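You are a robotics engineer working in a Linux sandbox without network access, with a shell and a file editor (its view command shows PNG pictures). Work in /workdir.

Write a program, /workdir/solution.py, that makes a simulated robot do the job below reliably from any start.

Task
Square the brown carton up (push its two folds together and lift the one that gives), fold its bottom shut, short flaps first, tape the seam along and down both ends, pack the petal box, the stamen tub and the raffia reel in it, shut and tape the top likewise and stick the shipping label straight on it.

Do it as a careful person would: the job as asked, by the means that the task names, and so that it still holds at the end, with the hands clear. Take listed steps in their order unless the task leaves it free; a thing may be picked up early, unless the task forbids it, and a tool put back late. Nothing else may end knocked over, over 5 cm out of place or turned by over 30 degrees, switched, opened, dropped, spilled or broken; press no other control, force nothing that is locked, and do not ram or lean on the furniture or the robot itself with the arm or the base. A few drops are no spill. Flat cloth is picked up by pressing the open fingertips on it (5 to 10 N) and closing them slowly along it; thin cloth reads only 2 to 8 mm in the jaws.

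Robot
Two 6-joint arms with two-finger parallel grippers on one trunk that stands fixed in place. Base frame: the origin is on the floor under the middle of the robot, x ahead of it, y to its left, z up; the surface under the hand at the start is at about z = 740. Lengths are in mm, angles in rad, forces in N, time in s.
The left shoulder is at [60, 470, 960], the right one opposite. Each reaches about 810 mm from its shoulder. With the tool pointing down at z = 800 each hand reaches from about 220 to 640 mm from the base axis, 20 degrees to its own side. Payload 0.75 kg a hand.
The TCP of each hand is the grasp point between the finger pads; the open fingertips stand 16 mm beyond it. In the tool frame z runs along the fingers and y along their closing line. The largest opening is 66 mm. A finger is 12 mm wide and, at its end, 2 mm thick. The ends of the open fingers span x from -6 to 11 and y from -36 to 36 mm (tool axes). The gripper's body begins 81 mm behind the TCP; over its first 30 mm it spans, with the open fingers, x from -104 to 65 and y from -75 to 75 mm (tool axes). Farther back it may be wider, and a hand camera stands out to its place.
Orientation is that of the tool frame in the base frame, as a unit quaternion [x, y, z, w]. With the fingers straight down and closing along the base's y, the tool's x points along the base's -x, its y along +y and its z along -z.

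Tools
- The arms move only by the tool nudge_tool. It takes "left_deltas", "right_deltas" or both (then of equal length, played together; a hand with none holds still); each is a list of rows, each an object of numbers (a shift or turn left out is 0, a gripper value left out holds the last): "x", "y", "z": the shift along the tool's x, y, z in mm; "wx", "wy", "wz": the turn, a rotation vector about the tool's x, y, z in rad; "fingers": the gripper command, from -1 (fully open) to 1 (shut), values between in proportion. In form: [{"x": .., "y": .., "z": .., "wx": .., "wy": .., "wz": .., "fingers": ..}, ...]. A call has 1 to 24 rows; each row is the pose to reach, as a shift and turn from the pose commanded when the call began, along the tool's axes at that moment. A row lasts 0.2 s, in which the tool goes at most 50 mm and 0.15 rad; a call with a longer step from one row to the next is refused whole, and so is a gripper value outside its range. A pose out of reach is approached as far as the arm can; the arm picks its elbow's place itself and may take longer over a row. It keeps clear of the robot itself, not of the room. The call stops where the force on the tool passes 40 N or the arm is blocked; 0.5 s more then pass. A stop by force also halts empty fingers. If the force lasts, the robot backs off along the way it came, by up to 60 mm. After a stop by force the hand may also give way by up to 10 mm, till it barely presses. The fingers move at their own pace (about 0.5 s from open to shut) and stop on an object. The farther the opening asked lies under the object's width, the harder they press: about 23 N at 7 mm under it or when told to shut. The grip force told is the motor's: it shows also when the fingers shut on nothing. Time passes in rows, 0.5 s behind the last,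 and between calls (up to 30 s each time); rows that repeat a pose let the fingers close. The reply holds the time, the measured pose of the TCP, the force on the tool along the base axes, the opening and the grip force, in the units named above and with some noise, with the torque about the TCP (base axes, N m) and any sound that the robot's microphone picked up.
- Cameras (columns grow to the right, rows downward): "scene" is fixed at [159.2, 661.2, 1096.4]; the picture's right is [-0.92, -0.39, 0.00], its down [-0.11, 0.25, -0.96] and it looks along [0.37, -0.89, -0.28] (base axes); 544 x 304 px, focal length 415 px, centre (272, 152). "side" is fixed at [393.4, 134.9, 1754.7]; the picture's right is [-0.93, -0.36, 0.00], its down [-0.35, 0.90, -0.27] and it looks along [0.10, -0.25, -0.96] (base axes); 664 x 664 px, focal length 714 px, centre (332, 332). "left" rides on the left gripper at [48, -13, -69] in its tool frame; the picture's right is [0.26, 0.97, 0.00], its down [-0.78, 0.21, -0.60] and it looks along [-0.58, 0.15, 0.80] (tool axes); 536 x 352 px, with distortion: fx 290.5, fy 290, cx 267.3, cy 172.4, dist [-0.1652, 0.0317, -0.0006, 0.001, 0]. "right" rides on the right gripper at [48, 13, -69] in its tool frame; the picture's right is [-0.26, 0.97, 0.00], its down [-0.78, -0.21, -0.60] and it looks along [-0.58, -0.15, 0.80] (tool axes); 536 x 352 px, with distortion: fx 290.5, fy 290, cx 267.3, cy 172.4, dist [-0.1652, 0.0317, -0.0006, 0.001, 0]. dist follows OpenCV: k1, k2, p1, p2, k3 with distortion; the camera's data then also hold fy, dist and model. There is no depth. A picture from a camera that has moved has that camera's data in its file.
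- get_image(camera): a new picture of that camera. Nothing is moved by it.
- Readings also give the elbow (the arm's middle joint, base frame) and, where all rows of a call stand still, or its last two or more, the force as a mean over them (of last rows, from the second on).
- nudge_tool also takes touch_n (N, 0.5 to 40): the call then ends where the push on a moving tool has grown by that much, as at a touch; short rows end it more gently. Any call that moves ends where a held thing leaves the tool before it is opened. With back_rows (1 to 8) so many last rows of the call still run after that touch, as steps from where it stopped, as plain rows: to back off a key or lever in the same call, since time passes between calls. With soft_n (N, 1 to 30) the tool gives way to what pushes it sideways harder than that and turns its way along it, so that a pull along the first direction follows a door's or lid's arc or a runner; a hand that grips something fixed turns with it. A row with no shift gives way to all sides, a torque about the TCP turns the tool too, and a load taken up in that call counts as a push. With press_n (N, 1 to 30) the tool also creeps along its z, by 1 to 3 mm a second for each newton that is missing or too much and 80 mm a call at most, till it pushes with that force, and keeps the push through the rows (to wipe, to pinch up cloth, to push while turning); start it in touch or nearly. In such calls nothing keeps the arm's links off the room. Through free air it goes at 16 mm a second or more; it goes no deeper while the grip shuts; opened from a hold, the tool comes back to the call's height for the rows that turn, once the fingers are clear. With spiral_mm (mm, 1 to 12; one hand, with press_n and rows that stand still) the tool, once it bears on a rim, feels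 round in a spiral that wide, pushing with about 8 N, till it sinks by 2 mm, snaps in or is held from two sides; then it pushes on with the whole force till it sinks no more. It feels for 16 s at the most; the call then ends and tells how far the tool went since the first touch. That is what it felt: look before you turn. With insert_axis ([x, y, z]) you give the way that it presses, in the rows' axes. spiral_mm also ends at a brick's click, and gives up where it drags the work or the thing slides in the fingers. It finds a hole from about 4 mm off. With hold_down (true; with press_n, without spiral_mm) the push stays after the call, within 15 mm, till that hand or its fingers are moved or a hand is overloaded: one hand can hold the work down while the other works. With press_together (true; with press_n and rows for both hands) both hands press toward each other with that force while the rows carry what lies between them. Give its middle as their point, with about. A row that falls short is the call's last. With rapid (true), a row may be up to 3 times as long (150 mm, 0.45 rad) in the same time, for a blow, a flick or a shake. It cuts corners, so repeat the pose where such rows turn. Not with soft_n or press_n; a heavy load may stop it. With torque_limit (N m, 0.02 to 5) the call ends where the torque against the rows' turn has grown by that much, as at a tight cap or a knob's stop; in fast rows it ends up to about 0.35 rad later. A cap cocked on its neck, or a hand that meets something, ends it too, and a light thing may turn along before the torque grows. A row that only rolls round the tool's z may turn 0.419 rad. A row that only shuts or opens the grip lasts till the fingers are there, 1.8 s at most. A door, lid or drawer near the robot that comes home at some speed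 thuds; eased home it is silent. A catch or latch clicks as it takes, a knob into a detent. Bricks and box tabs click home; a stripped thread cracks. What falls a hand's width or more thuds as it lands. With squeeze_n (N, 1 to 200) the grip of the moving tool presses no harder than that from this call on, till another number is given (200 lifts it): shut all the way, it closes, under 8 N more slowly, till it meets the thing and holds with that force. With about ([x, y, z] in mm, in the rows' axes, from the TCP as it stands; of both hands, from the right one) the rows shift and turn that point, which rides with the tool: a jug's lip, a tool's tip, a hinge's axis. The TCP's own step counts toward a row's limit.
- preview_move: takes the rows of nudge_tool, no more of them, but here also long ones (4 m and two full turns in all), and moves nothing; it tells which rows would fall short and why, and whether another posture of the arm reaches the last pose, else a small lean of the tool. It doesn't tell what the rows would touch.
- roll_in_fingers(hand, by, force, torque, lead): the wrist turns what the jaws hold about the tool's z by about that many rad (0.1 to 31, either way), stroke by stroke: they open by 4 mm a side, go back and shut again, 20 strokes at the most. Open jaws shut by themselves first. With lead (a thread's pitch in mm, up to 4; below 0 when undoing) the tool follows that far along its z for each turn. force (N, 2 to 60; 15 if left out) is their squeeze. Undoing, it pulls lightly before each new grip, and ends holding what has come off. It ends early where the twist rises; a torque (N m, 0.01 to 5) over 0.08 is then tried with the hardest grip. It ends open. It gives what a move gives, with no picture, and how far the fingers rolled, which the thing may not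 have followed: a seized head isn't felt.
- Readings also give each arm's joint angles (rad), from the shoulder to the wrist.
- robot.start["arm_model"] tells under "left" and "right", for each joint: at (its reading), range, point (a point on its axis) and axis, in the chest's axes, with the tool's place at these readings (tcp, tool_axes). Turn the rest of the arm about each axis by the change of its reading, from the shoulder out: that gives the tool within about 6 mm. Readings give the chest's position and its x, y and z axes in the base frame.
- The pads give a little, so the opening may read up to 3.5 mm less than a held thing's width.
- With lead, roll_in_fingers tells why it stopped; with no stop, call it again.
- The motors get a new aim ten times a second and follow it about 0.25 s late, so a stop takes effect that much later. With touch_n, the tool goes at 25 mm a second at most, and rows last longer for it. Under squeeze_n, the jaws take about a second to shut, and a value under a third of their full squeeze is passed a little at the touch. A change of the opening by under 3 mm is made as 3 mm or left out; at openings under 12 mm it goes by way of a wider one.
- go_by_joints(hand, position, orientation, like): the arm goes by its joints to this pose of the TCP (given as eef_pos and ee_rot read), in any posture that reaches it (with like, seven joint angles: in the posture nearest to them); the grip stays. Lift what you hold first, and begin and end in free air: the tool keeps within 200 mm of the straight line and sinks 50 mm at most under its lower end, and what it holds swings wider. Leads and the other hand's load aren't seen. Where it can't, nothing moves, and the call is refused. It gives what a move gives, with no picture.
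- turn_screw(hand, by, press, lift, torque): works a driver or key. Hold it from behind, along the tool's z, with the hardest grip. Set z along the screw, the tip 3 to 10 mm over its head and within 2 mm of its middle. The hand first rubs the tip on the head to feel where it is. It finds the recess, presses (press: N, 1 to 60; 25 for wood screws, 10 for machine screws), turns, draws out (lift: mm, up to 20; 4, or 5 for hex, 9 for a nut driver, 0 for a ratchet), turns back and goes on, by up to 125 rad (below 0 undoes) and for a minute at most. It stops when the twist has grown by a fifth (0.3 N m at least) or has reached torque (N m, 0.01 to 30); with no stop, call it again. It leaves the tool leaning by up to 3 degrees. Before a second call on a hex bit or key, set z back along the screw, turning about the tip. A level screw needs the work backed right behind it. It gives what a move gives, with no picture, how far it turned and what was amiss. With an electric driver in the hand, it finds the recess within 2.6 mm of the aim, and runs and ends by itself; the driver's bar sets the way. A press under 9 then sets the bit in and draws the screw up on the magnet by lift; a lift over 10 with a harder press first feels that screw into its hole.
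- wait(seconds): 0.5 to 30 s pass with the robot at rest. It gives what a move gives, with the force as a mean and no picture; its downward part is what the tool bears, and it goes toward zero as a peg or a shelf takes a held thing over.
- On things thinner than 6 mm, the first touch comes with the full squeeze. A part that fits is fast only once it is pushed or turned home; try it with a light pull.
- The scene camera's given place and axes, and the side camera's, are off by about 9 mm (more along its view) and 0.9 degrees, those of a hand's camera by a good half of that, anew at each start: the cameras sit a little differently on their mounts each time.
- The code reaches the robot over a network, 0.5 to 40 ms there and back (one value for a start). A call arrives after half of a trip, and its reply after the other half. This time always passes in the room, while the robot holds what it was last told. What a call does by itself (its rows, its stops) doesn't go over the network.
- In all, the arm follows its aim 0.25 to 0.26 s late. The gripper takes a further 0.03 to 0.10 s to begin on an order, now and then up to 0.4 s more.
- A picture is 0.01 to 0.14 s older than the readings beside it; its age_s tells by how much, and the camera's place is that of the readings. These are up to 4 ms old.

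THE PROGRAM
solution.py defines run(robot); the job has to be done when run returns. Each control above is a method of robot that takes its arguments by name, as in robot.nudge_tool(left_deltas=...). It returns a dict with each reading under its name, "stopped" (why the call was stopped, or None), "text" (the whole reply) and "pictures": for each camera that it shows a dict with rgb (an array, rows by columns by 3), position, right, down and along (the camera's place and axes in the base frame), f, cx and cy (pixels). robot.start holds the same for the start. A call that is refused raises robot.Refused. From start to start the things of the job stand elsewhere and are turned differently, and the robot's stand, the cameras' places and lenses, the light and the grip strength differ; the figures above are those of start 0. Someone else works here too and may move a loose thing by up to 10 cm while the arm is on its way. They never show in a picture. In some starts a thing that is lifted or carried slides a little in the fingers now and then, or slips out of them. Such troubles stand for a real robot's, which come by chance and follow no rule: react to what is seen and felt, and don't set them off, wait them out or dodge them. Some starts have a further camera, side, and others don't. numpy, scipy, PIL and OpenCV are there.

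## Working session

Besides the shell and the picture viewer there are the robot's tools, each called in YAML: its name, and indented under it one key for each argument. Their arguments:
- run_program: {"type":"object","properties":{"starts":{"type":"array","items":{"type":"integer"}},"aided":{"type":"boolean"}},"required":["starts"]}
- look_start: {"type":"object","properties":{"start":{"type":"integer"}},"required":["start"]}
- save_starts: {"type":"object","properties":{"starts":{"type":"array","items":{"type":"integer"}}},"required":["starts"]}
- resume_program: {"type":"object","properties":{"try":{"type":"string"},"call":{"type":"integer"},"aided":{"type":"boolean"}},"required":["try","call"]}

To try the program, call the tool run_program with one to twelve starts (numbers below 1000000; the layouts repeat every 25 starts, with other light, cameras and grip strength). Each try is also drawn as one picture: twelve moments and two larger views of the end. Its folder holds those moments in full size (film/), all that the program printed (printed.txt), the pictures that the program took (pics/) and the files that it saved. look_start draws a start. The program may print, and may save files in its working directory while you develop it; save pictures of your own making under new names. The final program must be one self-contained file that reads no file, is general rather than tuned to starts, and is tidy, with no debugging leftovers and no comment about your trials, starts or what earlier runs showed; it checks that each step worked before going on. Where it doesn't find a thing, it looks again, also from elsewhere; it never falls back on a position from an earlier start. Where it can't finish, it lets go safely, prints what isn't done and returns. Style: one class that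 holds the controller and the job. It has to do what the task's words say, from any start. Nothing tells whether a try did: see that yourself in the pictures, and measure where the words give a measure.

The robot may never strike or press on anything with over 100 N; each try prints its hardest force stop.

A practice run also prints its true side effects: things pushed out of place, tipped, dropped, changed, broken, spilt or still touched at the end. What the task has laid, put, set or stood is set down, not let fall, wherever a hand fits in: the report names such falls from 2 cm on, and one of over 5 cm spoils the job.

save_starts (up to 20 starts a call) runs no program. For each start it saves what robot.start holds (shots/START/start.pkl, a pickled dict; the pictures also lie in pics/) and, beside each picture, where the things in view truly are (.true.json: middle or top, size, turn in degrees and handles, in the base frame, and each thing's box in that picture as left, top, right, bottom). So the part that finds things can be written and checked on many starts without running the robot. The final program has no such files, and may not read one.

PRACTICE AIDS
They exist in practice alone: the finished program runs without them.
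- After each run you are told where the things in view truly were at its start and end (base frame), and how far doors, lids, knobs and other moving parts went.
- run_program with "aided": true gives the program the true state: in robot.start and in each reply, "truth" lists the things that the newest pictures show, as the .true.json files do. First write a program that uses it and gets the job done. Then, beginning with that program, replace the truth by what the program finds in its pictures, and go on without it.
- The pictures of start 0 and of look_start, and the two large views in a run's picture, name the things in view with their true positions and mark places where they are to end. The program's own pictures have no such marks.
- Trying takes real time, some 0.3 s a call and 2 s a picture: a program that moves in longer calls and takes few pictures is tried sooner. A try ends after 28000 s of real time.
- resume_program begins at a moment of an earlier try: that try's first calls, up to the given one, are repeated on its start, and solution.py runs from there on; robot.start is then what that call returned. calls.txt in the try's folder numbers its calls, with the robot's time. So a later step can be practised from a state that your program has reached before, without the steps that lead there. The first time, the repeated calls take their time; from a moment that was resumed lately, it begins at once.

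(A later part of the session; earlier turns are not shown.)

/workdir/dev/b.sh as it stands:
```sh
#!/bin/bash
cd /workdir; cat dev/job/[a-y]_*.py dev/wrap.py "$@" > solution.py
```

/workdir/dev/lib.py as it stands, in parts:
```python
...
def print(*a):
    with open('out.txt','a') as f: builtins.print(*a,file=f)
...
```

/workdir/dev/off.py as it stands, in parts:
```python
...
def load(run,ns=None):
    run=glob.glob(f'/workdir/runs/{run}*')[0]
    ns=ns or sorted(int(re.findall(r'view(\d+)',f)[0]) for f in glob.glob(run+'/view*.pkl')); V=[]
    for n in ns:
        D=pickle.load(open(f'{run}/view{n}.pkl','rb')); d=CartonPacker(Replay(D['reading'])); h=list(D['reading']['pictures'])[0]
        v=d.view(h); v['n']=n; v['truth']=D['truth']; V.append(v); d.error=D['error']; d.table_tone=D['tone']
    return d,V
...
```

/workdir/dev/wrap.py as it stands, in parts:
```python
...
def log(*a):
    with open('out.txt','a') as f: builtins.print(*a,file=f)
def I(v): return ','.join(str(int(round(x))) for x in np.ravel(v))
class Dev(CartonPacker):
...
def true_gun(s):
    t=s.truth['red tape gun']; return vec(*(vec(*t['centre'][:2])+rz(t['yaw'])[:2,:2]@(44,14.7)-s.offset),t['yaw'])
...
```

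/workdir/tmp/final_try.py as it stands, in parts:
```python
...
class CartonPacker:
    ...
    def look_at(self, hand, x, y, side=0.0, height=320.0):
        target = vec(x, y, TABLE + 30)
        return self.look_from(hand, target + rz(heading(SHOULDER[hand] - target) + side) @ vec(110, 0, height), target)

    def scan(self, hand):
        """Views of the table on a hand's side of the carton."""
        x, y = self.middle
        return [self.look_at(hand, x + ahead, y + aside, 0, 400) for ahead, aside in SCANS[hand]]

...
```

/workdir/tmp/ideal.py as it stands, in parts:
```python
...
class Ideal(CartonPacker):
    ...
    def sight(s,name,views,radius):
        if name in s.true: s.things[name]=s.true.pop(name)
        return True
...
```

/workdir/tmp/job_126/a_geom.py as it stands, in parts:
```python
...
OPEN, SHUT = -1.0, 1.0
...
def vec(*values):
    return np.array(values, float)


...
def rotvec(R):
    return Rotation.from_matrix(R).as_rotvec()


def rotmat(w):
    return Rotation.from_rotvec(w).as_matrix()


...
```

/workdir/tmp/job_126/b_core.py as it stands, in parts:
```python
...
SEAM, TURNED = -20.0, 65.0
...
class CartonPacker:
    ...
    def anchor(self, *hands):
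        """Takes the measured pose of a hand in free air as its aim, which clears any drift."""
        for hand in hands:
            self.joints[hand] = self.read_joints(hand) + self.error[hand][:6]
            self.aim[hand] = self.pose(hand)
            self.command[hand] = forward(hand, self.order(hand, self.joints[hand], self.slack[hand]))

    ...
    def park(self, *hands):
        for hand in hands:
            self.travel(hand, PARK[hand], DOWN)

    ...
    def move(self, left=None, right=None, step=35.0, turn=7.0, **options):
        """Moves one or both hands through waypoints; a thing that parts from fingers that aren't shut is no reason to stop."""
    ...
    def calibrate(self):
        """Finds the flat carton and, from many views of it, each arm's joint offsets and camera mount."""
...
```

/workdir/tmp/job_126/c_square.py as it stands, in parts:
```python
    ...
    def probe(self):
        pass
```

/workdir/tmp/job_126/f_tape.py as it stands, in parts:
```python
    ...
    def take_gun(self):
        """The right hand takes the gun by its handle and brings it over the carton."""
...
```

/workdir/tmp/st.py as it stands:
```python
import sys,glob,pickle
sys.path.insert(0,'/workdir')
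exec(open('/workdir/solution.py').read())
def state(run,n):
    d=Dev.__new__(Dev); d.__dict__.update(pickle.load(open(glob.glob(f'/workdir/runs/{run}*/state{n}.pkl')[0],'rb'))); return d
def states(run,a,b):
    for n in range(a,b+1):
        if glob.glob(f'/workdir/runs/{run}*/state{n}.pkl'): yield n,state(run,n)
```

View /workdir/tmp/a.png

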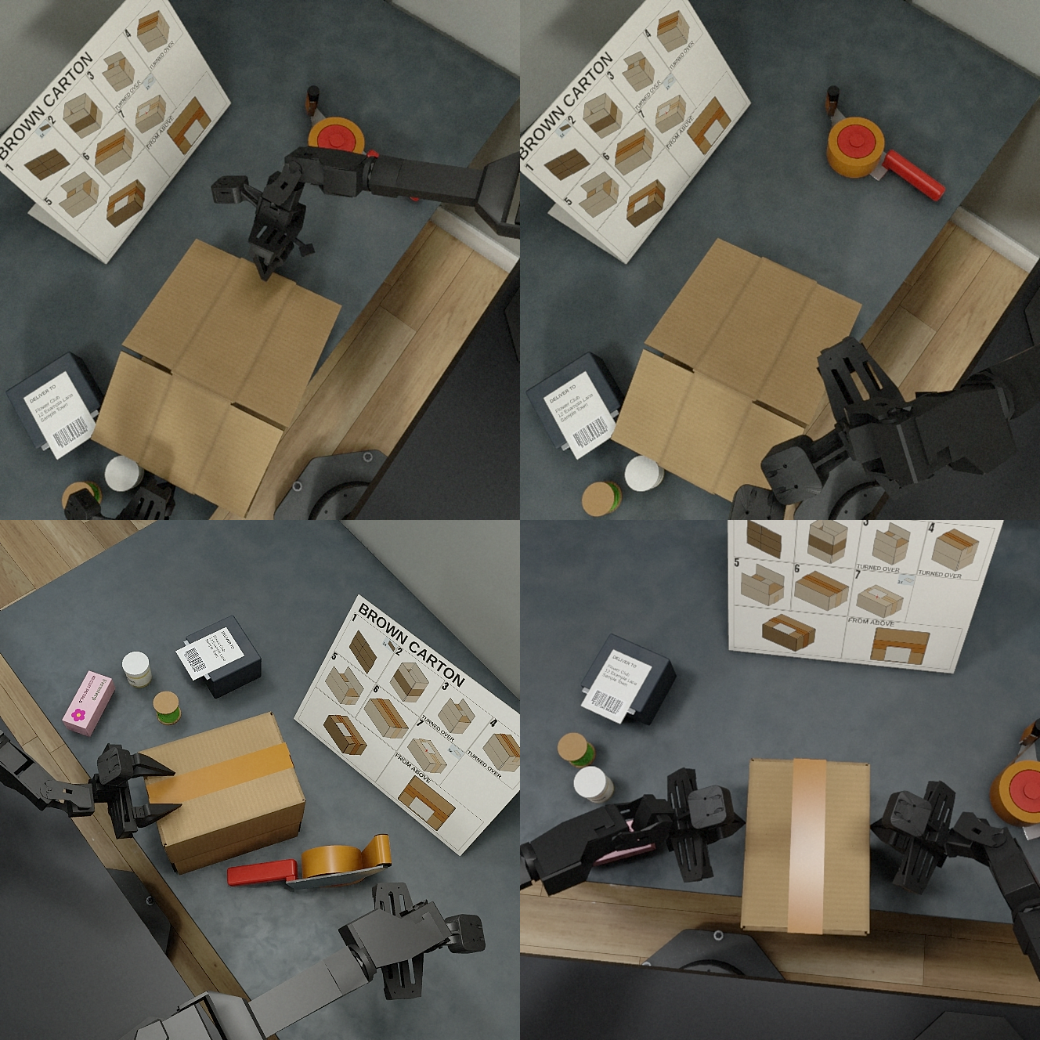

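```bash
cd /workdir && cat tmp/q1.py; python3 tmp/q1.py 126_start215 596 626 | cut -c1-200; sed -n '/== 6/,/== 7/p' runs/126_start215/out.txt | grep -v "TEXT\|seen\|spot" | sed -n '14,60p' | cut -c1-190
```

```text
exec(open('/workdir/tmp/st.py').read())
for n,d in states(sys.argv[1],int(sys.argv[2]),int(sys.argv[3])):
    print(n,*[f'| {h[0]} p={I(d.pose(h)[0])} e={I(d.pose(h)[0]-d.aim[h][0])} F={I(d.force(h))} w={d.opening(h):.0f} q={np.round(d.joints[h],2).tolist()}' for h in (sys.argv[4:] or HANDS)])
596 | l p=299,331,1110 e=-1,1,0 F=3,-2,1 w=56 q=[0.51, -0.24, 1.66, 0.0, 1.72, 0.51] | r p=452,-373,1116 e=-1,-1,2 F=1,-1,2 w=66 q=[-0.14, 0.41, 1.24, 1.04, 2.1, 0.29]
597 | l p=399,10,1020 e=-1,-1,2 F=-6,5,-1 w=56 q=[0.83, 0.29, 1.56, 0.54, 0.53, -0.71] | r p=452,-373,1115 e=-1,-1,1 F=0,0,2 w=66 q=[-0.14, 0.41, 1.24, 1.04, 2.1, 0.29]
598 | l p=400,9,1021 e=-1,-2,3 F=-4,4,0 w=56 q=[0.83, 0.29, 1.56, 0.54, 0.53, -0.71] | r p=322,-233,1020 e=1,1,0 F=6,2,2 w=66 q=[0.51, -0.37, 2.27, 0.67, 0.74, -1.06]
599 | l p=397,7,961 e=-2,0,3 F=2,-1,2 w=0 q=[0.84, 0.37, 1.65, 0.74, 0.38, -0.93] | r p=322,-230,956 e=0,0,-3 F=1,-1,3 w=0 q=[0.52, -0.25, 2.4, 0.88, 0.56, -1.32]
600 | l p=397,2,915 e=0,0,2 F=0,0,2 w=0 q=[0.85, 0.45, 1.69, 0.99, 0.3, -1.18] | r p=323,-224,913 e=-2,0,-1 F=1,-1,2 w=0 q=[0.54, -0.12, 2.46, 1.18, 0.45, -1.65]
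601 | l p=392,-17,916 e=0,-3,3 F=1,15,2 w=0 q=[0.88, 0.47, 1.65, 0.9, 0.29, -1.08] | r p=330,-209,913 e=0,-1,-1 F=-10,-17,0 w=0 q=[0.58, -0.08, 2.41, 1.17, 0.42, -1.61]
602 | l p=396,-41,916 e=1,-1,3 F=-3,15,2 w=0 q=[0.91, 0.54, 1.5, 0.68, 0.36, -0.86] | r p=359,-242,915 e=1,-1,0 F=-8,-10,0 w=0 q=[0.4, -0.05, 2.37, 1.13, 0.56, -1.73]
603 | l p=398,-69,917 e=0,-1,4 F=-6,16,1 w=0 q=[0.93, 0.63, 1.34, 0.54, 0.46, -0.72] | r p=386,-273,916 e=0,0,1 F=-6,-10,0 w=0 q=[0.25, 0.01, 2.3, 1.08, 0.69, -1.81]
604 | l p=402,-98,918 e=1,0,4 F=-7,18,0 w=0 q=[0.95, 0.72, 1.16, 0.48, 0.53, -0.66] | r p=414,-302,915 e=1,0,1 F=-6,-10,0 w=0 q=[0.13, 0.08, 2.21, 1.01, 0.81, -1.87]
605 | l p=402,-98,918 e=1,0,4 F=-7,18,0 w=0 q=[0.95, 0.72, 1.16, 0.48, 0.53, -0.66] | r p=414,-302,915 e=1,0,1 F=-6,-10,0 w=0 q=[0.13, 0.08, 2.21, 1.01, 0.81, -1.87]
606 | l p=401,-71,1015 e=2,0,-4 F=-1,0,-4 w=0 q=[0.92, 0.55, 1.12, 0.38, 0.75, -0.55] | r p=417,-330,1019 e=2,-1,0 F=0,0,-4 w=0 q=[0.04, -0.11, 2.03, 0.79, 1.1, -1.57]
607 | l p=300,330,1111 e=0,0,1 F=4,-3,2 w=0 q=[0.51, -0.24, 1.66, 0.0, 1.72, 0.51] | r p=417,-330,1021 e=0,0,1 F=2,1,-5 w=0 q=[0.03, -0.11, 2.03, 0.8, 1.09, -1.59]
608 | l p=300,332,1111 e=0,2,1 F=5,-2,3 w=0 q=[0.51, -0.24, 1.66, 0.0, 1.72, 0.51] | r p=418,-330,1022 e=1,0,3 F=2,0,-2 w=66 q=[0.03, -0.11, 2.03, 0.8, 1.09, -1.59]
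609 | l p=300,332,1110 e=0,2,0 F=5,-2,2 w=0 q=[0.51, -0.24, 1.66, 0.0, 1.72, 0.51] | r p=308,-297,1200 e=0,1,1 F=-1,0,-4 w=66 q=[0.58, -0.12, 1.25, 0.07, 2.0, -0.27]
611 | l p=300,332,1110 e=0,2,0 F=4,-1,2 w=0 q=[0.51, -0.24, 1.66, 0.0, 1.72, 0.51] | r p=307,-298,1201 e=-1,0,2 F=0,0,-5 w=66 q=[0.58, -0.12, 1.25, 0.07, 2.0, -0.27]
612 | l p=299,332,1110 e=-1,2,0 F=4,-2,1 w=0 q=[0.51, -0.24, 1.66, 0.0, 1.72, 0.51] | r p=437,-448,1111 e=-1,0,1 F=0,0,2 w=66 q=[-0.38, 0.31, 1.48, 1.11, 2.05, 0.7]
614 | l p=299,332,1110 e=-1,2,0 F=3,-4,2 w=0 q=[0.51, -0.24, 1.66, 0.0, 1.72, 0.51] | r p=437,-448,1112 e=-1,0,1 F=0,1,2 w=66 q=[-0.38, 0.31, 1.48, 1.11, 2.05, 0.7]
615 | l p=371,-71,1021 e=-1,0,2 F=-6,7,-2 w=0 q=[0.97, 0.48, 1.22, 0.35, 0.69, -0.49] | r p=437,-448,1111 e=-1,-1,1 F=-1,0,2 w=66 q=[-0.38, 0.31, 1.48, 1.11, 2.05, 0.7]
616 | l p=371,-72,1022 e=-1,-1,4 F=-5,6,-1 w=0 q=[0.97, 0.48, 1.22, 0.35, 0.69, -0.49] | r p=381,-329,1020 e=0,1,0 F=8,-1,0 w=66 q=[0.05, -0.22, 2.14, 0.79, 1.08, -1.57]
617 | l p=374,-76,963 e=2,-1,4 F=2,-1,4 w=0 q=[0.97, 0.54, 1.32, 0.43, 0.54, -0.59] | r p=379,-325,960 e=-2,1,0 F=1,-1,3 w=0 q=[0.06, -0.12, 2.27, 0.9, 0.93, -1.75]
618 | l p=372,-83,918 e=0,-2,4 F=1,-2,4 w=0 q=[0.98, 0.62, 1.36, 0.52, 0.44, -0.68] | r p=379,-320,914 e=-2,0,0 F=1,-1,4 w=0 q=[0.08, -0.02, 2.33, 1.03, 0.81, -1.93]
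619 | l p=372,-81,912 e=-1,0,-2 F=2,-2,2 w=0 q=[0.98, 0.62, 1.36, 0.52, 0.44, -0.68] | r p=380,-319,912 e=-1,0,-2 F=-4,-1,1 w=0 q=[0.08, -0.02, 2.33, 1.03, 0.81, -1.93]
620 | l p=370,-100,914 e=-3,-2,1 F=-7,19,0 w=0 q=[1.0, 0.67, 1.27, 0.46, 0.47, -0.61] | r p=383,-303,916 e=3,0,2 F=-3,-13,0 w=0 q=[0.14, -0.01, 2.33, 1.04, 0.78, -1.89]
621 | l p=388,-97,914 e=2,1,1 F=-6,17,2 w=0 q=[0.97, 0.69, 1.22, 0.47, 0.5, -0.64] | r p=398,-301,917 e=1,1,3 F=-6,-10,0 w=0 q=[0.14, 0.03, 2.27, 1.03, 0.79, -1.88]
622 | l p=401,-97,916 e=1,0,2 F=-8,18,0 w=0 q=[0.95, 0.72, 1.16, 0.48, 0.53, -0.66] | r p=414,-301,917 e=1,1,2 F=-6,-9,0 w=0 q=[0.13, 0.08, 2.21, 1.01, 0.81, -1.87]
623 | l p=401,-97,916 e=1,0,2 F=-8,18,0 w=0 q=[0.95, 0.72, 1.16, 0.48, 0.53, -0.66] | r p=414,-301,917 e=1,1,2 F=-6,-9,0 w=0 q=[0.13, 0.08, 2.21, 1.01, 0.81, -1.87]
624 | l p=400,-68,1013 e=2,2,-5 F=0,0,-4 w=0 q=[0.92, 0.55, 1.12, 0.38, 0.75, -0.55] | r p=417,-328,1021 e=2,0,2 F=0,1,-5 w=0 q=[0.04, -0.11, 2.03, 0.79, 1.1, -1.57]
625 | l p=301,330,1111 e=1,0,1 F=6,-2,4 w=0 q=[0.51, -0.24, 1.66, 0.0, 1.72, 0.51] | r p=418,-329,1023 e=0,-1,1 F=1,1,-4 w=0 q=[0.04, -0.1, 2.02, 0.8, 1.09, -1.58]
626 | l p=300,332,1111 e=0,2,1 F=5,-3,3 w=0 q=[0.51, -0.24, 1.66, 0.0, 1.72, 0.51] | r p=418,-329,1023 e=0,-1,2 F=1,0,-3 w=66 q=[0.04, -0.1, 2.02, 0.8, 1.09, -1.58]
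 stroke 70 90
[468] l p=291,-80,912 e=0,1,-1 F=-17,13,-1 r p=536,-197,920 e=7,-8,6 F=4,-9,-2 w 90 B 90 90 90 90 T 1 ? 0 -0 (382,-212,880 -21 91)
 last look warm [ 0.1 -0.8  0.2]
[498] l p=341,-96,945 e=3,2,4 F=0,0,25 r p=387,-152,1158 e=0,0,0 F=-6,-4,-7 w=21.6 t=539 gun h=12,1,5 tw=-0 pv=-0 roller=-15,-3,28  1 1 0 ? (384,-212,876 -20 90)
[516] l p=340,-95,944 e=2,2,3 F=0,-1,24 r p=530,-193,1134 e=2,-2,-10 F=-7,-3,-6 w=21.6 t=552 gun h=12,1,6 tw=-1 pv=0 roller=133,6,3  1 1 0 ? (384,-212,876 -20 90)
 taped 0 2 98
[523] l p=340,-95,944 e=2,2,3 F=0,-1,25 r p=504,-186,1121 e=5,-4,-1 F=12,2,-2 w=21.6 t=558 gun h=10,1,4 tw=-0 pv=-0 roller=134,4,-6  1 1 0 ? (384,-212,876 -20 90)
[525] l p=340,-95,944 e=2,2,3 F=0,-2,24 r p=521,-193,1108 e=3,-6,6 F=-5,-3,-6 w=21.6 t=559 gun h=12,0,5 tw=1 pv=0 roller=135,5,-21  1 1 0 ? (384,-212,876 -20 90)
[527] l p=340,-95,944 e=2,2,3 F=0,0,24 r p=518,-188,1102 e=6,-6,-1 F=14,1,-2 w=21.9 t=560 gun h=13,0,5 tw=3 pv=0 roller=135,8,-28  1 1 0 ? (384,-212,876 -20 90)
[529] l p=340,-95,944 e=2,2,3 F=0,-1,24 r p=525,-194,1089 e=5,-8,7 F=-5,-3,-6 w=22.1 t=561 gun h=12,-2,5 tw=4 pv=0 roller=135,6,-42  1 1 0 ? (384,-212,876 -20 90)
 wall 3 49
[532] l p=340,-95,944 e=3,2,4 F=-1,3,1 r p=443,-577,985 e=0,0,0 F=0,-1,0 
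MISHAP an arm was stopped on its way ['return_gun', 'move', 'move', 'check_stop']
[533] l p=340,-95,944 e=3,2,4 F=-1,3,1 r p=443,-577,985 e=0,0,0 F=0,-1,0 w 90 B 90 90 90 90 T 1 1 0 ? (384,-212,876 -20 90)
 last look warm [-2.1 -1.2 -0. ]
[562] l p=341,-95,945 e=3,2,4 F=0,1,0 r p=496,-191,1113 e=3,0,-5 F=10,3,-3 w=21.6 t=607 gun h=8,1,3 tw=-0 pv=3 roller=121,8,-9  1 1 0 ? (374,-208,876 -19 90)
[564] l p=341,-96,946 e=3,2,5 F=0,0,2 r p=490,-191,1115 e=4,-1,-3 F=11,3,-3 w=21.6 t=608 gun h=8,1,3 tw=-0 pv=3 roller=118,7,-8  1 1 0 ? (371,-207,877 -19 90)
[566] l p=341,-96,946 e=3,2,6 F=0,1,4 r p=484,-189,1116 e=5,-4,-3 F=12,2,-2 w=21.6 t=609 gun h=9,0,3 tw=0 pv=3 roller=115,6,-7  1 1 0 ? (367,-207,879 -19 90)
[568] l p=341,-96,947 e=3,1,6 F=-1,0,5 r p=477,-185,1116 e=6,-3,-3 F=12,2,-2 w=21.6 t=610 gun h=9,1,3 tw=0 pv=3 roller=110,8,-6  ? 1 0 ? (363,-207,880 -20 89)
[570] l p=341,-96,947 e=3,1,6 F=0,1,6 r p=470,-183,1116 e=6,-5,-2 F=12,1,-3 w=21.6 t=610 gun h=9,1,4 tw=0 pv=3 roller=105,7,-5  ? 1 0 ? (358,-206,881 -20 89)
[572] l p=341,-96,946 e=3,2,5 F=0,0,0 r p=484,-187,1101 e=0,-2,1 F=-6,-2,-6 w=21.6 t=612 gun h=9,1,3 tw=0 pv=2 roller=86,8,-25  ? 1 0 ? (340,-198,876 -19 90)
[574] l p=340,-96,946 e=2,1,5 F=0,1,0 r p=478,-185,1096 e=3,-2,-4 F=10,3,-4 w=21.6 t=612 gun h=9,1,3 tw=1 pv=3 roller=81,8,-30  ? 1 0 ? (334,-196,876 -19 90)
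[576] l p=337,-97,946 e=0,0,5 F=-2,0,0 r p=473,-185,1098 e=5,-4,-2 F=12,2,-3 w=21.6 t=613 gun h=10,1,3 tw=0 pv=2 roller=78,4,-29  ? 1 0 ? (331,-197,876 -19 90)
[578] l p=337,-97,945 e=-1,0,5 F=-2,-1,1 r p=467,-183,1097 e=6,-6,-2 F=12,2,-2 w=21.9 t=614 gun h=9,1,3 tw=1 pv=3 roller=76,5,-28  ? 1 0 ? (331,-197,877 -19 90)
[580] l p=336,-98,945 e=-2,-1,5 F=-4,0,1 r p=464,-181,1098 e=7,-7,-2 F=13,0,-4 w=22.1 t=615 gun h=10,-1,3 tw=2 pv=3 roller=79,7,-28  ? 1 0 ? (331,-197,877 -19 90)
[582] l p=336,-98,945 e=-2,-1,5 F=-3,0,1 r p=470,-185,1079 e=5,-9,1 F=-2,-3,-5 w=22.5 t=616 gun h=10,-1,2 tw=4 pv=2 roller=76,4,-47  ? 1 0 ? (330,-197,877 -18 90)
 wall 2 105
== 7 tape [595] t=642 w 90 B 90 90 90 90 T 1 ? ? -0 (333,-197,876 -19 90) | reel 522,210,765 -35 | tub 462,167,769 -88 | box 368,118,760 111 | label 630,144,815 -109 | gun 489,-595,769 21
```

```bash
cd /workdir
python3 - <<'E'
import pickle,glob
for f in ('runs/126_start214/state529.pkl',):
    print(pickle.load(open(f,'rb'))['truth']['red tape gun'])
E
cat > dev/drop.py <<'E'
def main(robot):
    d=Dev(robot); d.calibrate()
    x,y=d.middle=d.lying[:2]; d.work=vec(max(d.edge+100,410),-135); d.things={'label':vec(x+110,y+290,0),'tape gun':vec(x+110,y-400,0)}; d.loose=[]
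    d.sight('tape gun',d.scan('right'),330); d.box=vec(*d.work,SEAM,90,90,90,90,90)
    rng=np.random.default_rng(int(abs(x*1000))); full=d.carry_way
    for k in range(7):
        back=k%2; at=rng.uniform(1.2,2.3)
        def part(u):
            w=full(); i=int(u); (p0,R0,*_),(p1,R1,*_)=w[i],w[i+1]; s=u-i
            return p0+s*(p1-p0),R0@rotmat(s*rotvec(R0.T@R1))
        d.carry_way=(lambda: full()[:4]) if back else (lambda: full()[:2])
        d.take_gun()
        way=([full()[2]]*(at<2) if back else [full()[2]]*(at>2))+[part(at),(*part(at+(-0.5 if back else 0.5) if at>1.5 or not back else 1.0),OPEN)]
        d.move(right=way,step=30); d.push['right']=np.zeros(3); d.anchor('right'); p=d.aim['right'][0]
        d.park('right'); d.gun_at_home=False
        vs=[d.look_at('right',p[0]+60,p[1],side) for side in (-40,40)]; t=d.truth['red tape gun']
        log('DROP',back,round(at,2),I(p),'->',I(t['centre']),t['yaw'],t['tilt'],t['n']-d.n,[v['n'] for v in vs])
        d.things['tape gun']=true_gun(d)
        if t['tilt']>15:
            d.scan('right'); [d.look_at('right',*t['centre'][:2],side) for side in (-40,40,0,80)]; d.park('right'); d.probe(); return
E
bash dev/b.sh dev/drop.py
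```

```text
{'name': 'red tape gun', 'centre': [551.0, -257.0, 1110.0], 'size': [307.0, 125.0, 58.0], 'yaw': 25.0, 'tilt': 102, 'foot_top_z': [944.0, 1276.0], 'handles': [[510.0, -263.0, 1196.0]], 'n': 527}
```

run_program:
  starts: [0,2,4,8,10]
  aided: true

```text
start 0: the program ran to its end; ended at 67 s after 65 calls; force stops 0; side effects: none; picture: runs/127_start0/film.png
truly, at the start (base frame, mm): brown carton middle [514.0, -193.0, 742.0], turned -102.0 degrees; petal box middle [454.0, 122.0, 760.0], turned -87.0 degrees; brown carton inside top [471.0, -183.0, 828.0], turned -102.0 degrees; stamen tub middle [497.0, 229.0, 769.0], turned -86.0 degrees; raffia reel middle [535.0, 112.0, 765.0], turned -92.0 degrees; shipping label middle [615.0, 104.0, 815.0], turned -88.0 degrees; brown carton front bottom flap middle [423.0, -173.0, 742.0], turned to 0.0 degrees (shut 90.0, open 0.0); brown carton left bottom flap middle [434.0, -139.0, 749.0], turned to 0.0 degrees (shut 90.0, open 0.0); brown carton back bottom flap middle [387.0, -339.0, 752.0], turned to 0.0 degrees (shut 90.0, open 0.0); brown carton left wall middle [522.0, -158.0, 749.0], turned to 2.0 degrees (shut 90.0, open 0.0); brown carton right bottom flap middle [383.0, -374.0, 745.0], turned to -0.0 degrees (shut 90.0, open 0.0); brown carton back wall middle [478.0, -359.0, 752.0], turned to 178.0 degrees (shut 90.0, open 0.0); brown carton left top flap middle [610.0, -177.0, 749.0], turned to 0.0 degrees (shut 90.0, open 0.0); brown carton front top flap middle [606.0, -212.0, 742.0], turned to 0.0 degrees (shut 90.0, open 0.0); brown carton back top flap middle [570.0, -379.0, 752.0], turned to 0.0 degrees (shut 90.0, open 0.0); label feeder middle [641.0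, 105.0, 777.0], turned -88.0 degrees
truly, at the end (base frame, mm): brown carton middle [514.0, -193.0, 742.0], turned -102.0 degrees; petal box middle [454.0, 122.0, 760.0], turned -87.0 degrees; brown carton inside top [471.0, -183.0, 828.0], turned -102.0 degrees; stamen tub middle [497.0, 229.0, 769.0], turned -86.0 degrees; raffia reel middle [535.0, 112.0, 765.0], turned -92.0 degrees; shipping label middle [615.0, 104.0, 815.0], turned -88.0 degrees; red tape gun middle [637.0, -561.0, 769.0], turned -13.0 degrees; brown carton back top flap middle [570.0, -379.0, 752.0], turned to 0.0 degrees (shut 90.0, open 0.0); brown carton back wall middle [478.0, -359.0, 752.0], turned to 178.0 degrees (shut 90.0, open 0.0); brown carton right bottom flap middle [383.0, -374.0, 745.0], turned to -0.0 degrees (shut 90.0, open 0.0); brown carton back bottom flap middle [387.0, -339.0, 752.0], turned to 0.0 degrees (shut 90.0, open 0.0); brown carton front top flap middle [606.0, -212.0, 742.0], turned to 0.0 degrees (shut 90.0, open 0.0); brown carton left top flap middle [610.0, -177.0, 749.0], turned to 0.0 degrees (shut 90.0, open 0.0); brown carton left wall middle [522.0, -158.0, 749.0], turned to 2.0 degrees (shut 90.0, open 0.0); carton leaflet middle [869.0, -212.0, 873.0], turned -99.0 degrees; brown carton front bottom flap middle [423.0, -173.0, 742.0], turned to 0.0 degrees (shut 90.0, open 0.0)
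truly, parts that move: brown carton front bottom flap turns from 90 (shut) to 0 (open) degrees: 0 at the start, 0 to 0 on the way, 0 at the end; brown carton left bottom flap turns from 90 (shut) to 0 (open) degrees: 0 at the start, 0 to 0 on the way, 0 at the end; brown carton back bottom flap turns from 90 (shut) to 0 (open) degrees: 0 at the start, 0 to 0 on the way, 0 at the end; brown carton left wall turns from 90 (shut) to 0 (open) degrees: 2 at the start, 2 to 2 on the way, 2 at the end; brown carton right bottom flap turns from 90 (shut) to 0 (open) degrees: -0 at the start, -0 to -0 on the way, -0 at the end; brown carton back wall turns from 90 (shut) to 0 (open) degrees: 178 at the start, 178 to 178 on the way, 178 at the end; brown carton left top flap turns from 90 (shut) to 0 (open) degrees: 0 at the start, 0 to 0 on the way, 0 at the end; brown carton front top flap turns from 90 (shut) to 0 (open) degrees: 0 at the start, 0 to 0 on the way, 0 at the end

start 2: the program ran to its end; ended at 61 s after 62 calls; force stops 0; side effects: none; picture: runs/127_start2/film.png
truly, at the start (base frame, mm): brown carton middle [435.0, -215.0, 742.0], turned -90.0 degrees; petal box middle [303.0, 22.0, 760.0], turned 111.0 degrees; brown carton inside top [390.0, -215.0, 828.0], turned -90.0 degrees; stamen tub middle [425.0, 115.0, 769.0], turned -90.0 degrees; raffia reel middle [425.0, 15.0, 765.0], turned -90.0 degrees; shipping label middle [549.0, 55.0, 815.0], turned -90.0 degrees; brown carton left bottom flap middle [345.0, -180.0, 749.0], turned to 0.0 degrees (shut 90.0, open 0.0); brown carton front bottom flap middle [341.0, -215.0, 742.0], turned to 0.0 degrees (shut 90.0, open 0.0); brown carton left wall middle [435.0,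 -180.0, 749.0], turned to 2.0 degrees (shut 90.0, open 0.0); brown carton back bottom flap middle [341.0, -385.0, 752.0], turned to 0.0 degrees (shut 90.0, open 0.0); brown carton back wall middle [435.0, -385.0, 752.0], turned to 178.0 degrees (shut 90.0, open 0.0); brown carton left top flap middle [525.0, -180.0, 749.0], turned to 0.0 degrees (shut 90.0, open 0.0); brown carton front top flap middle [529.0, -215.0, 742.0], turned to 0.0 degrees (shut 90.0, open 0.0); brown carton back top flap middle [529.0, -385.0, 752.0], turned to 0.0 degrees (shut 90.0, open 0.0); label feeder middle [575.0, 55.0, 777.0], turned -90.0 degrees
truly, at the end (base frame, mm): brown carton middle [435.0, -215.0, 742.0], turned -90.0 degrees; petal box middle [303.0, 22.0, 760.0], turned 111.0 degrees; brown carton inside top [390.0, -215.0, 828.0], turned -90.0 degrees; stamen tub middle [425.0, 115.0, 769.0], turned -90.0 degrees; raffia reel middle [425.0, 15.0, 765.0], turned -90.0 degrees; shipping label middle [549.0, 55.0, 815.0], turned -90.0 degrees; red tape gun middle [460.0, -619.0, 769.0], turned 0.0 degrees; brown carton right bottom flap middle [345.0, -420.0, 745.0], turned to -0.0 degrees (shut 90.0, open 0.0); brown carton back wall middle [435.0, -385.0, 752.0], turned to 178.0 degrees (shut 90.0, open 0.0); brown carton back bottom flap middle [341.0, -385.0, 752.0], turned to 0.0 degrees (shut 90.0, open 0.0); brown carton back top flap middle [529.0, -385.0, 752.0], turned to 0.0 degrees (shut 90.0, open 0.0); brown carton front bottom flap middle [341.0, -215.0, 742.0], turned to 0.0 degrees (shut 90.0, open 0.0); brown carton front top flap middle [529.0, -215.0, 742.0], turned to 0.0 degrees (shut 90.0, open 0.0)
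truly, parts that move: brown carton left bottom flap turns from 90 (shut) to 0 (open) degrees: 0 at the start, 0 to 0 on the way, 0 at the end; brown carton front bottom flap turns from 90 (shut) to 0 (open) degrees: 0 at the start, 0 to 0 on the way, 0 at the end; brown carton left wall turns from 90 (shut) to 0 (open) degrees: 2 at the start, 2 to 2 on the way, 2 at the end; brown carton back bottom flap turns from 90 (shut) to 0 (open) degrees: 0 at the start, 0 to 0 on the way, 0 at the end; brown carton back wall turns from 90 (shut) to 0 (open) degrees: 178 at the start, 178 to 178 on the way, 178 at the end; brown carton left top flap turns from 90 (shut) to 0 (open) degrees: 0 at the start, 0 to 0 on the way, 0 at the end; brown carton front top flap turns from 90 (shut) to 0 (open) degrees: 0 at the start, 0 to 0 on the way, 0 at the end; brown carton back top flap turns from 90 (shut) to 0 (open) degrees: 0 at the start, 0 to 0 on the way, 0 at the end

start 4: the program ran to its end; ended at 65 s after 65 calls; force stops 0; side effects: none; picture: runs/127_start4/film.png
truly, at the start (base frame, mm): brown carton middle [481.0, -191.0, 742.0], turned -87.0 degrees; petal box middle [329.0, 209.0, 760.0], turned -116.0 degrees; brown carton inside top [436.0, -193.0, 828.0], turned -87.0 degrees; stamen tub middle [429.0, 209.0, 769.0], turned -80.0 degrees; raffia reel middle [428.0, 103.0, 765.0], turned -81.0 degrees; shipping label middle [535.0, 132.0, 815.0], turned -56.0 degrees; brown carton left bottom flap middle [389.0, -160.0, 749.0], turned to 0.0 degrees (shut 90.0, open 0.0); brown carton front bottom flap middle [387.0, -195.0, 742.0], turned to 0.0 degrees (shut 90.0, open 0.0); brown carton left wall middle [479.0, -156.0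, 749.0], turned to 2.0 degrees (shut 90.0, open 0.0); brown carton back bottom flap middle [395.0, -365.0, 752.0], turned to 0.0 degrees (shut 90.0, open 0.0); brown carton left top flap middle [569.0, -151.0, 749.0], turned to 0.0 degrees (shut 90.0, open 0.0); brown carton front top flap middle [575.0, -186.0, 742.0], turned to 0.0 degrees (shut 90.0, open 0.0); brown carton back wall middle [489.0, -361.0, 752.0], turned to 178.0 degrees (shut 90.0, open 0.0); label feeder middle [557.0, 146.0, 777.0], turned -56.0 degrees; brown carton back top flap middle [583.0, -356.0, 752.0], turned to 0.0 degrees (shut 90.0, open 0.0)
truly, at the end (base frame, mm): brown carton middle [481.0, -191.0, 742.0], turned -87.0 degrees; petal box middle [329.0, 209.0, 760.0], turned -116.0 degrees; brown carton inside top [436.0, -193.0, 828.0], turned -87.0 degrees; stamen tub middle [429.0, 209.0, 769.0], turned -80.0 degrees; raffia reel middle [428.0, 103.0, 765.0], turned -81.0 degrees; shipping label middle [535.0, 132.0, 815.0], turned -56.0 degrees; red tape gun middle [470.0, -572.0, 769.0], turned -23.0 degrees; brown carton back bottom flap middle [395.0, -365.0, 752.0], turned to 0.0 degrees (shut 90.0, open 0.0); brown carton back wall middle [489.0, -361.0, 752.0], turned to 178.0 degrees (shut 90.0, open 0.0); brown carton back top flap middle [583.0, -356.0, 752.0], turned to 0.0 degrees (shut 90.0, open 0.0); brown carton front bottom flap middle [387.0, -195.0, 742.0], turned to 0.0 degrees (shut 90.0, open 0.0); brown carton left bottom flap middle [389.0, -160.0, 749.0], turned to 0.0 degrees (shut 90.0, open 0.0); brown carton left wall middle [479.0, -156.0, 749.0], turned to 2.0 degrees (shut 90.0, open 0.0); brown carton front top flap middle [575.0, -186.0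, 742.0], turned to 0.0 degrees (shut 90.0, open 0.0)
truly, parts that move: brown carton left bottom flap turns from 90 (shut) to 0 (open) degrees: 0 at the start, 0 to 0 on the way, 0 at the end; brown carton front bottom flap turns from 90 (shut) to 0 (open) degrees: 0 at the start, 0 to 0 on the way, 0 at the end; brown carton left wall turns from 90 (shut) to 0 (open) degrees: 2 at the start, 2 to 2 on the way, 2 at the end; brown carton back bottom flap turns from 90 (shut) to 0 (open) degrees: 0 at the start, 0 to 0 on the way, 0 at the end; brown carton left top flap turns from 90 (shut) to 0 (open) degrees: 0 at the start, 0 to 0 on the way, 0 at the end; brown carton front top flap turns from 90 (shut) to 0 (open) degrees: 0 at the start, 0 to 0 on the way, 0 at the end; brown carton back wall turns from 90 (shut) to 0 (open) degrees: 178 at the start, 178 to 178 on the way, 178 at the end; brown carton back top flap turns from 90 (shut) to 0 (open) degrees: 0 at the start, 0 to 0 on the way, 0 at the end

start 8: the program ran to its end; ended at 60 s after 62 calls; force stops 0; side effects: none; picture: runs/127_start8/film.png
truly, at the start (base frame, mm): brown carton middle [395.0, -196.0, 742.0], turned -91.0 degrees; petal box middle [302.0, 76.0, 760.0], turned -77.0 degrees; brown carton inside top [351.0, -195.0, 828.0], turned -91.0 degrees; stamen tub middle [408.0, 180.0, 769.0], turned -94.0 degrees; raffia reel middle [400.0, 84.0, 765.0], turned -88.0 degrees; shipping label middle [535.0, 145.0, 815.0], turned -112.0 degrees; brown carton left wall middle [396.0, -161.0, 749.0], turned to 2.0 degrees (shut 90.0, open 0.0); brown carton left bottom flap middle [306.0, -159.0, 749.0], turned to 0.0 degrees (shut 90.0, open 0.0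); brown carton front bottom flap middle [301.0, -194.0, 742.0], turned to 0.0 degrees (shut 90.0, open 0.0); brown carton back wall middle [392.0, -366.0, 752.0], turned to 178.0 degrees (shut 90.0, open 0.0); brown carton left top flap middle [486.0, -162.0, 749.0], turned to 0.0 degrees (shut 90.0, open 0.0); brown carton back bottom flap middle [299.0, -364.0, 752.0], turned to 0.0 degrees (shut 90.0, open 0.0); brown carton front top flap middle [489.0, -197.0, 742.0], turned to 0.0 degrees (shut 90.0, open 0.0); brown carton right wall middle [392.0, -401.0, 745.0], turned to 2.0 degrees (shut 90.0, open 0.0); brown carton back top flap middle [486.0, -367.0, 752.0], turned to 0.0 degrees (shut 90.0, open 0.0); brown carton right bottom flap middle [302.0, -399.0, 745.0], turned to -0.0 degrees (shut 90.0, open 0.0)
truly, at the end (base frame, mm): brown carton middle [395.0, -196.0, 742.0], turned -91.0 degrees; petal box middle [302.0, 76.0, 760.0], turned -77.0 degrees; brown carton inside top [351.0, -195.0, 828.0], turned -91.0 degrees; stamen tub middle [408.0, 180.0, 769.0], turned -94.0 degrees; raffia reel middle [400.0, 84.0, 765.0], turned -88.0 degrees; shipping label middle [535.0, 145.0, 815.0], turned -112.0 degrees; red tape gun middle [452.0, -608.0, 769.0], turned -23.0 degrees; brown carton right wall middle [392.0, -401.0, 745.0], turned to 2.0 degrees (shut 90.0, open 0.0); brown carton right top flap middle [482.0, -402.0, 745.0], turned to -0.0 degrees (shut 90.0, open 0.0); brown carton back wall middle [392.0, -366.0, 752.0], turned to 178.0 degrees (shut 90.0, open 0.0); brown carton back top flap middle [486.0, -367.0, 752.0], turned to 0.0 degrees (shut 90.0, open 0.0); brown carton right bottom flap middle [302.0, -399.0, 745.0], turned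 to -0.0 degrees (shut 90.0, open 0.0); brown carton back bottom flap middle [299.0, -364.0, 752.0], turned to 0.0 degrees (shut 90.0, open 0.0); brown carton front top flap middle [489.0, -197.0, 742.0], turned to 0.0 degrees (shut 90.0, open 0.0)
truly, parts that move: brown carton left wall turns from 90 (shut) to 0 (open) degrees: 2 at the start, 2 to 2 on the way, 2 at the end; brown carton left bottom flap turns from 90 (shut) to 0 (open) degrees: 0 at the start, 0 to 0 on the way, 0 at the end; brown carton front bottom flap turns from 90 (shut) to 0 (open) degrees: 0 at the start, 0 to 0 on the way, 0 at the end; brown carton back wall turns from 90 (shut) to 0 (open) degrees: 178 at the start, 178 to 178 on the way, 178 at the end; brown carton left top flap turns from 90 (shut) to 0 (open) degrees: 0 at the start, 0 to 0 on the way, 0 at the end; brown carton back bottom flap turns from 90 (shut) to 0 (open) degrees: 0 at the start, 0 to 0 on the way, 0 at the end; brown carton front top flap turns from 90 (shut) to 0 (open) degrees: 0 at the start, 0 to 0 on the way, 0 at the end; brown carton right wall turns from 90 (shut) to 0 (open) degrees: 2 at the start, 2 to 2 on the way, 2 at the end

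start 10: the program ran to its end; ended at 65 s after 65 calls; force stops 0; side effects: none; picture: runs/127_start10/film.png
truly, at the start (base frame, mm): brown carton middle [485.0, -115.0, 742.0], turned -90.0 degrees; petal box middle [375.0, 160.0, 760.0], turned -90.0 degrees; brown carton inside top [440.0, -115.0, 828.0], turned -90.0 degrees; stamen tub middle [475.0, 215.0, 769.0], turned -90.0 degrees; raffia reel middle [475.0, 115.0, 765.0], turned -90.0 degrees; shipping label middle [599.0, 155.0, 815.0], turned -90.0 degrees; brown carton front bottom flap middle [391.0, -115.0, 742.0], turned to 0.0 degrees (shut 90.0, open 0.0); brown carton left bottom flap middle [395.0, -80.0, 749.0], turned to 0.0 degrees (shut 90.0, open 0.0); brown carton left wall middle [485.0, -80.0, 749.0], turned to 2.0 degrees (shut 90.0, open 0.0); brown carton back bottom flap middle [391.0, -285.0, 752.0], turned to 0.0 degrees (shut 90.0, open 0.0); brown carton back wall middle [485.0, -285.0, 752.0], turned to 178.0 degrees (shut 90.0, open 0.0); brown carton left top flap middle [575.0, -80.0, 749.0], turned to 0.0 degrees (shut 90.0, open 0.0); brown carton front top flap middle [579.0, -115.0, 742.0], turned to 0.0 degrees (shut 90.0, open 0.0); brown carton back top flap middle [579.0, -285.0, 752.0], turned to 0.0 degrees (shut 90.0, open 0.0); label feeder middle [625.0, 155.0, 777.0], turned -90.0 degrees; red tape gun middle [510.0, -519.0, 769.0], turned 0.0 degrees
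truly, at the end (base frame, mm): brown carton middle [485.0, -115.0, 742.0], turned -90.0 degrees; petal box middle [375.0, 160.0, 760.0], turned -90.0 degrees; brown carton inside top [440.0, -115.0, 828.0], turned -90.0 degrees; stamen tub middle [475.0, 215.0, 769.0], turned -90.0 degrees; raffia reel middle [475.0, 115.0, 765.0], turned -90.0 degrees; shipping label middle [599.0, 155.0, 815.0], turned -90.0 degrees; red tape gun middle [510.0, -519.0, 769.0], turned 0.0 degrees; brown carton right wall middle [485.0, -320.0, 745.0], turned to 2.0 degrees (shut 90.0, open 0.0); brown carton right bottom flap middle [395.0, -320.0, 745.0], turned to -0.0 degrees (shut 90.0, open 0.0); brown carton back wall middle [485.0, -285.0, 752.0], turned to 178.0 degrees (shut 90.0, open 0.0); brown carton back bottom flap middle [391.0, -285.0, 752.0], turned to 0.0 degrees (shut 90.0, open 0.0); brown carton right top flap middle [575.0, -320.0, 745.0], turned to -0.0 degrees (shut 90.0, open 0.0); brown carton back top flap middle [579.0, -285.0, 752.0], turned to 0.0 degrees (shut 90.0, open 0.0); brown carton front bottom flap middle [391.0, -115.0, 742.0], turned to 0.0 degrees (shut 90.0, open 0.0)
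truly, parts that move: brown carton front bottom flap turns from 90 (shut) to 0 (open) degrees: 0 at the start, 0 to 0 on the way, 0 at the end; brown carton left bottom flap turns from 90 (shut) to 0 (open) degrees: 0 at the start, 0 to 0 on the way, 0 at the end; brown carton left wall turns from 90 (shut) to 0 (open) degrees: 2 at the start, 2 to 2 on the way, 2 at the end; brown carton back bottom flap turns from 90 (shut) to 0 (open) degrees: 0 at the start, 0 to 0 on the way, 0 at the end; brown carton back wall turns from 90 (shut) to 0 (open) degrees: 178 at the start, 178 to 178 on the way, 178 at the end; brown carton left top flap turns from 90 (shut) to 0 (open) degrees: 0 at the start, 0 to 0 on the way, 0 at the end; brown carton front top flap turns from 90 (shut) to 0 (open) degrees: 0 at the start, 0 to 0 on the way, 0 at the end; brown carton back top flap turns from 90 (shut) to 0 (open) degrees: 0 at the start, 0 to 0 on the way, 0 at the end
```

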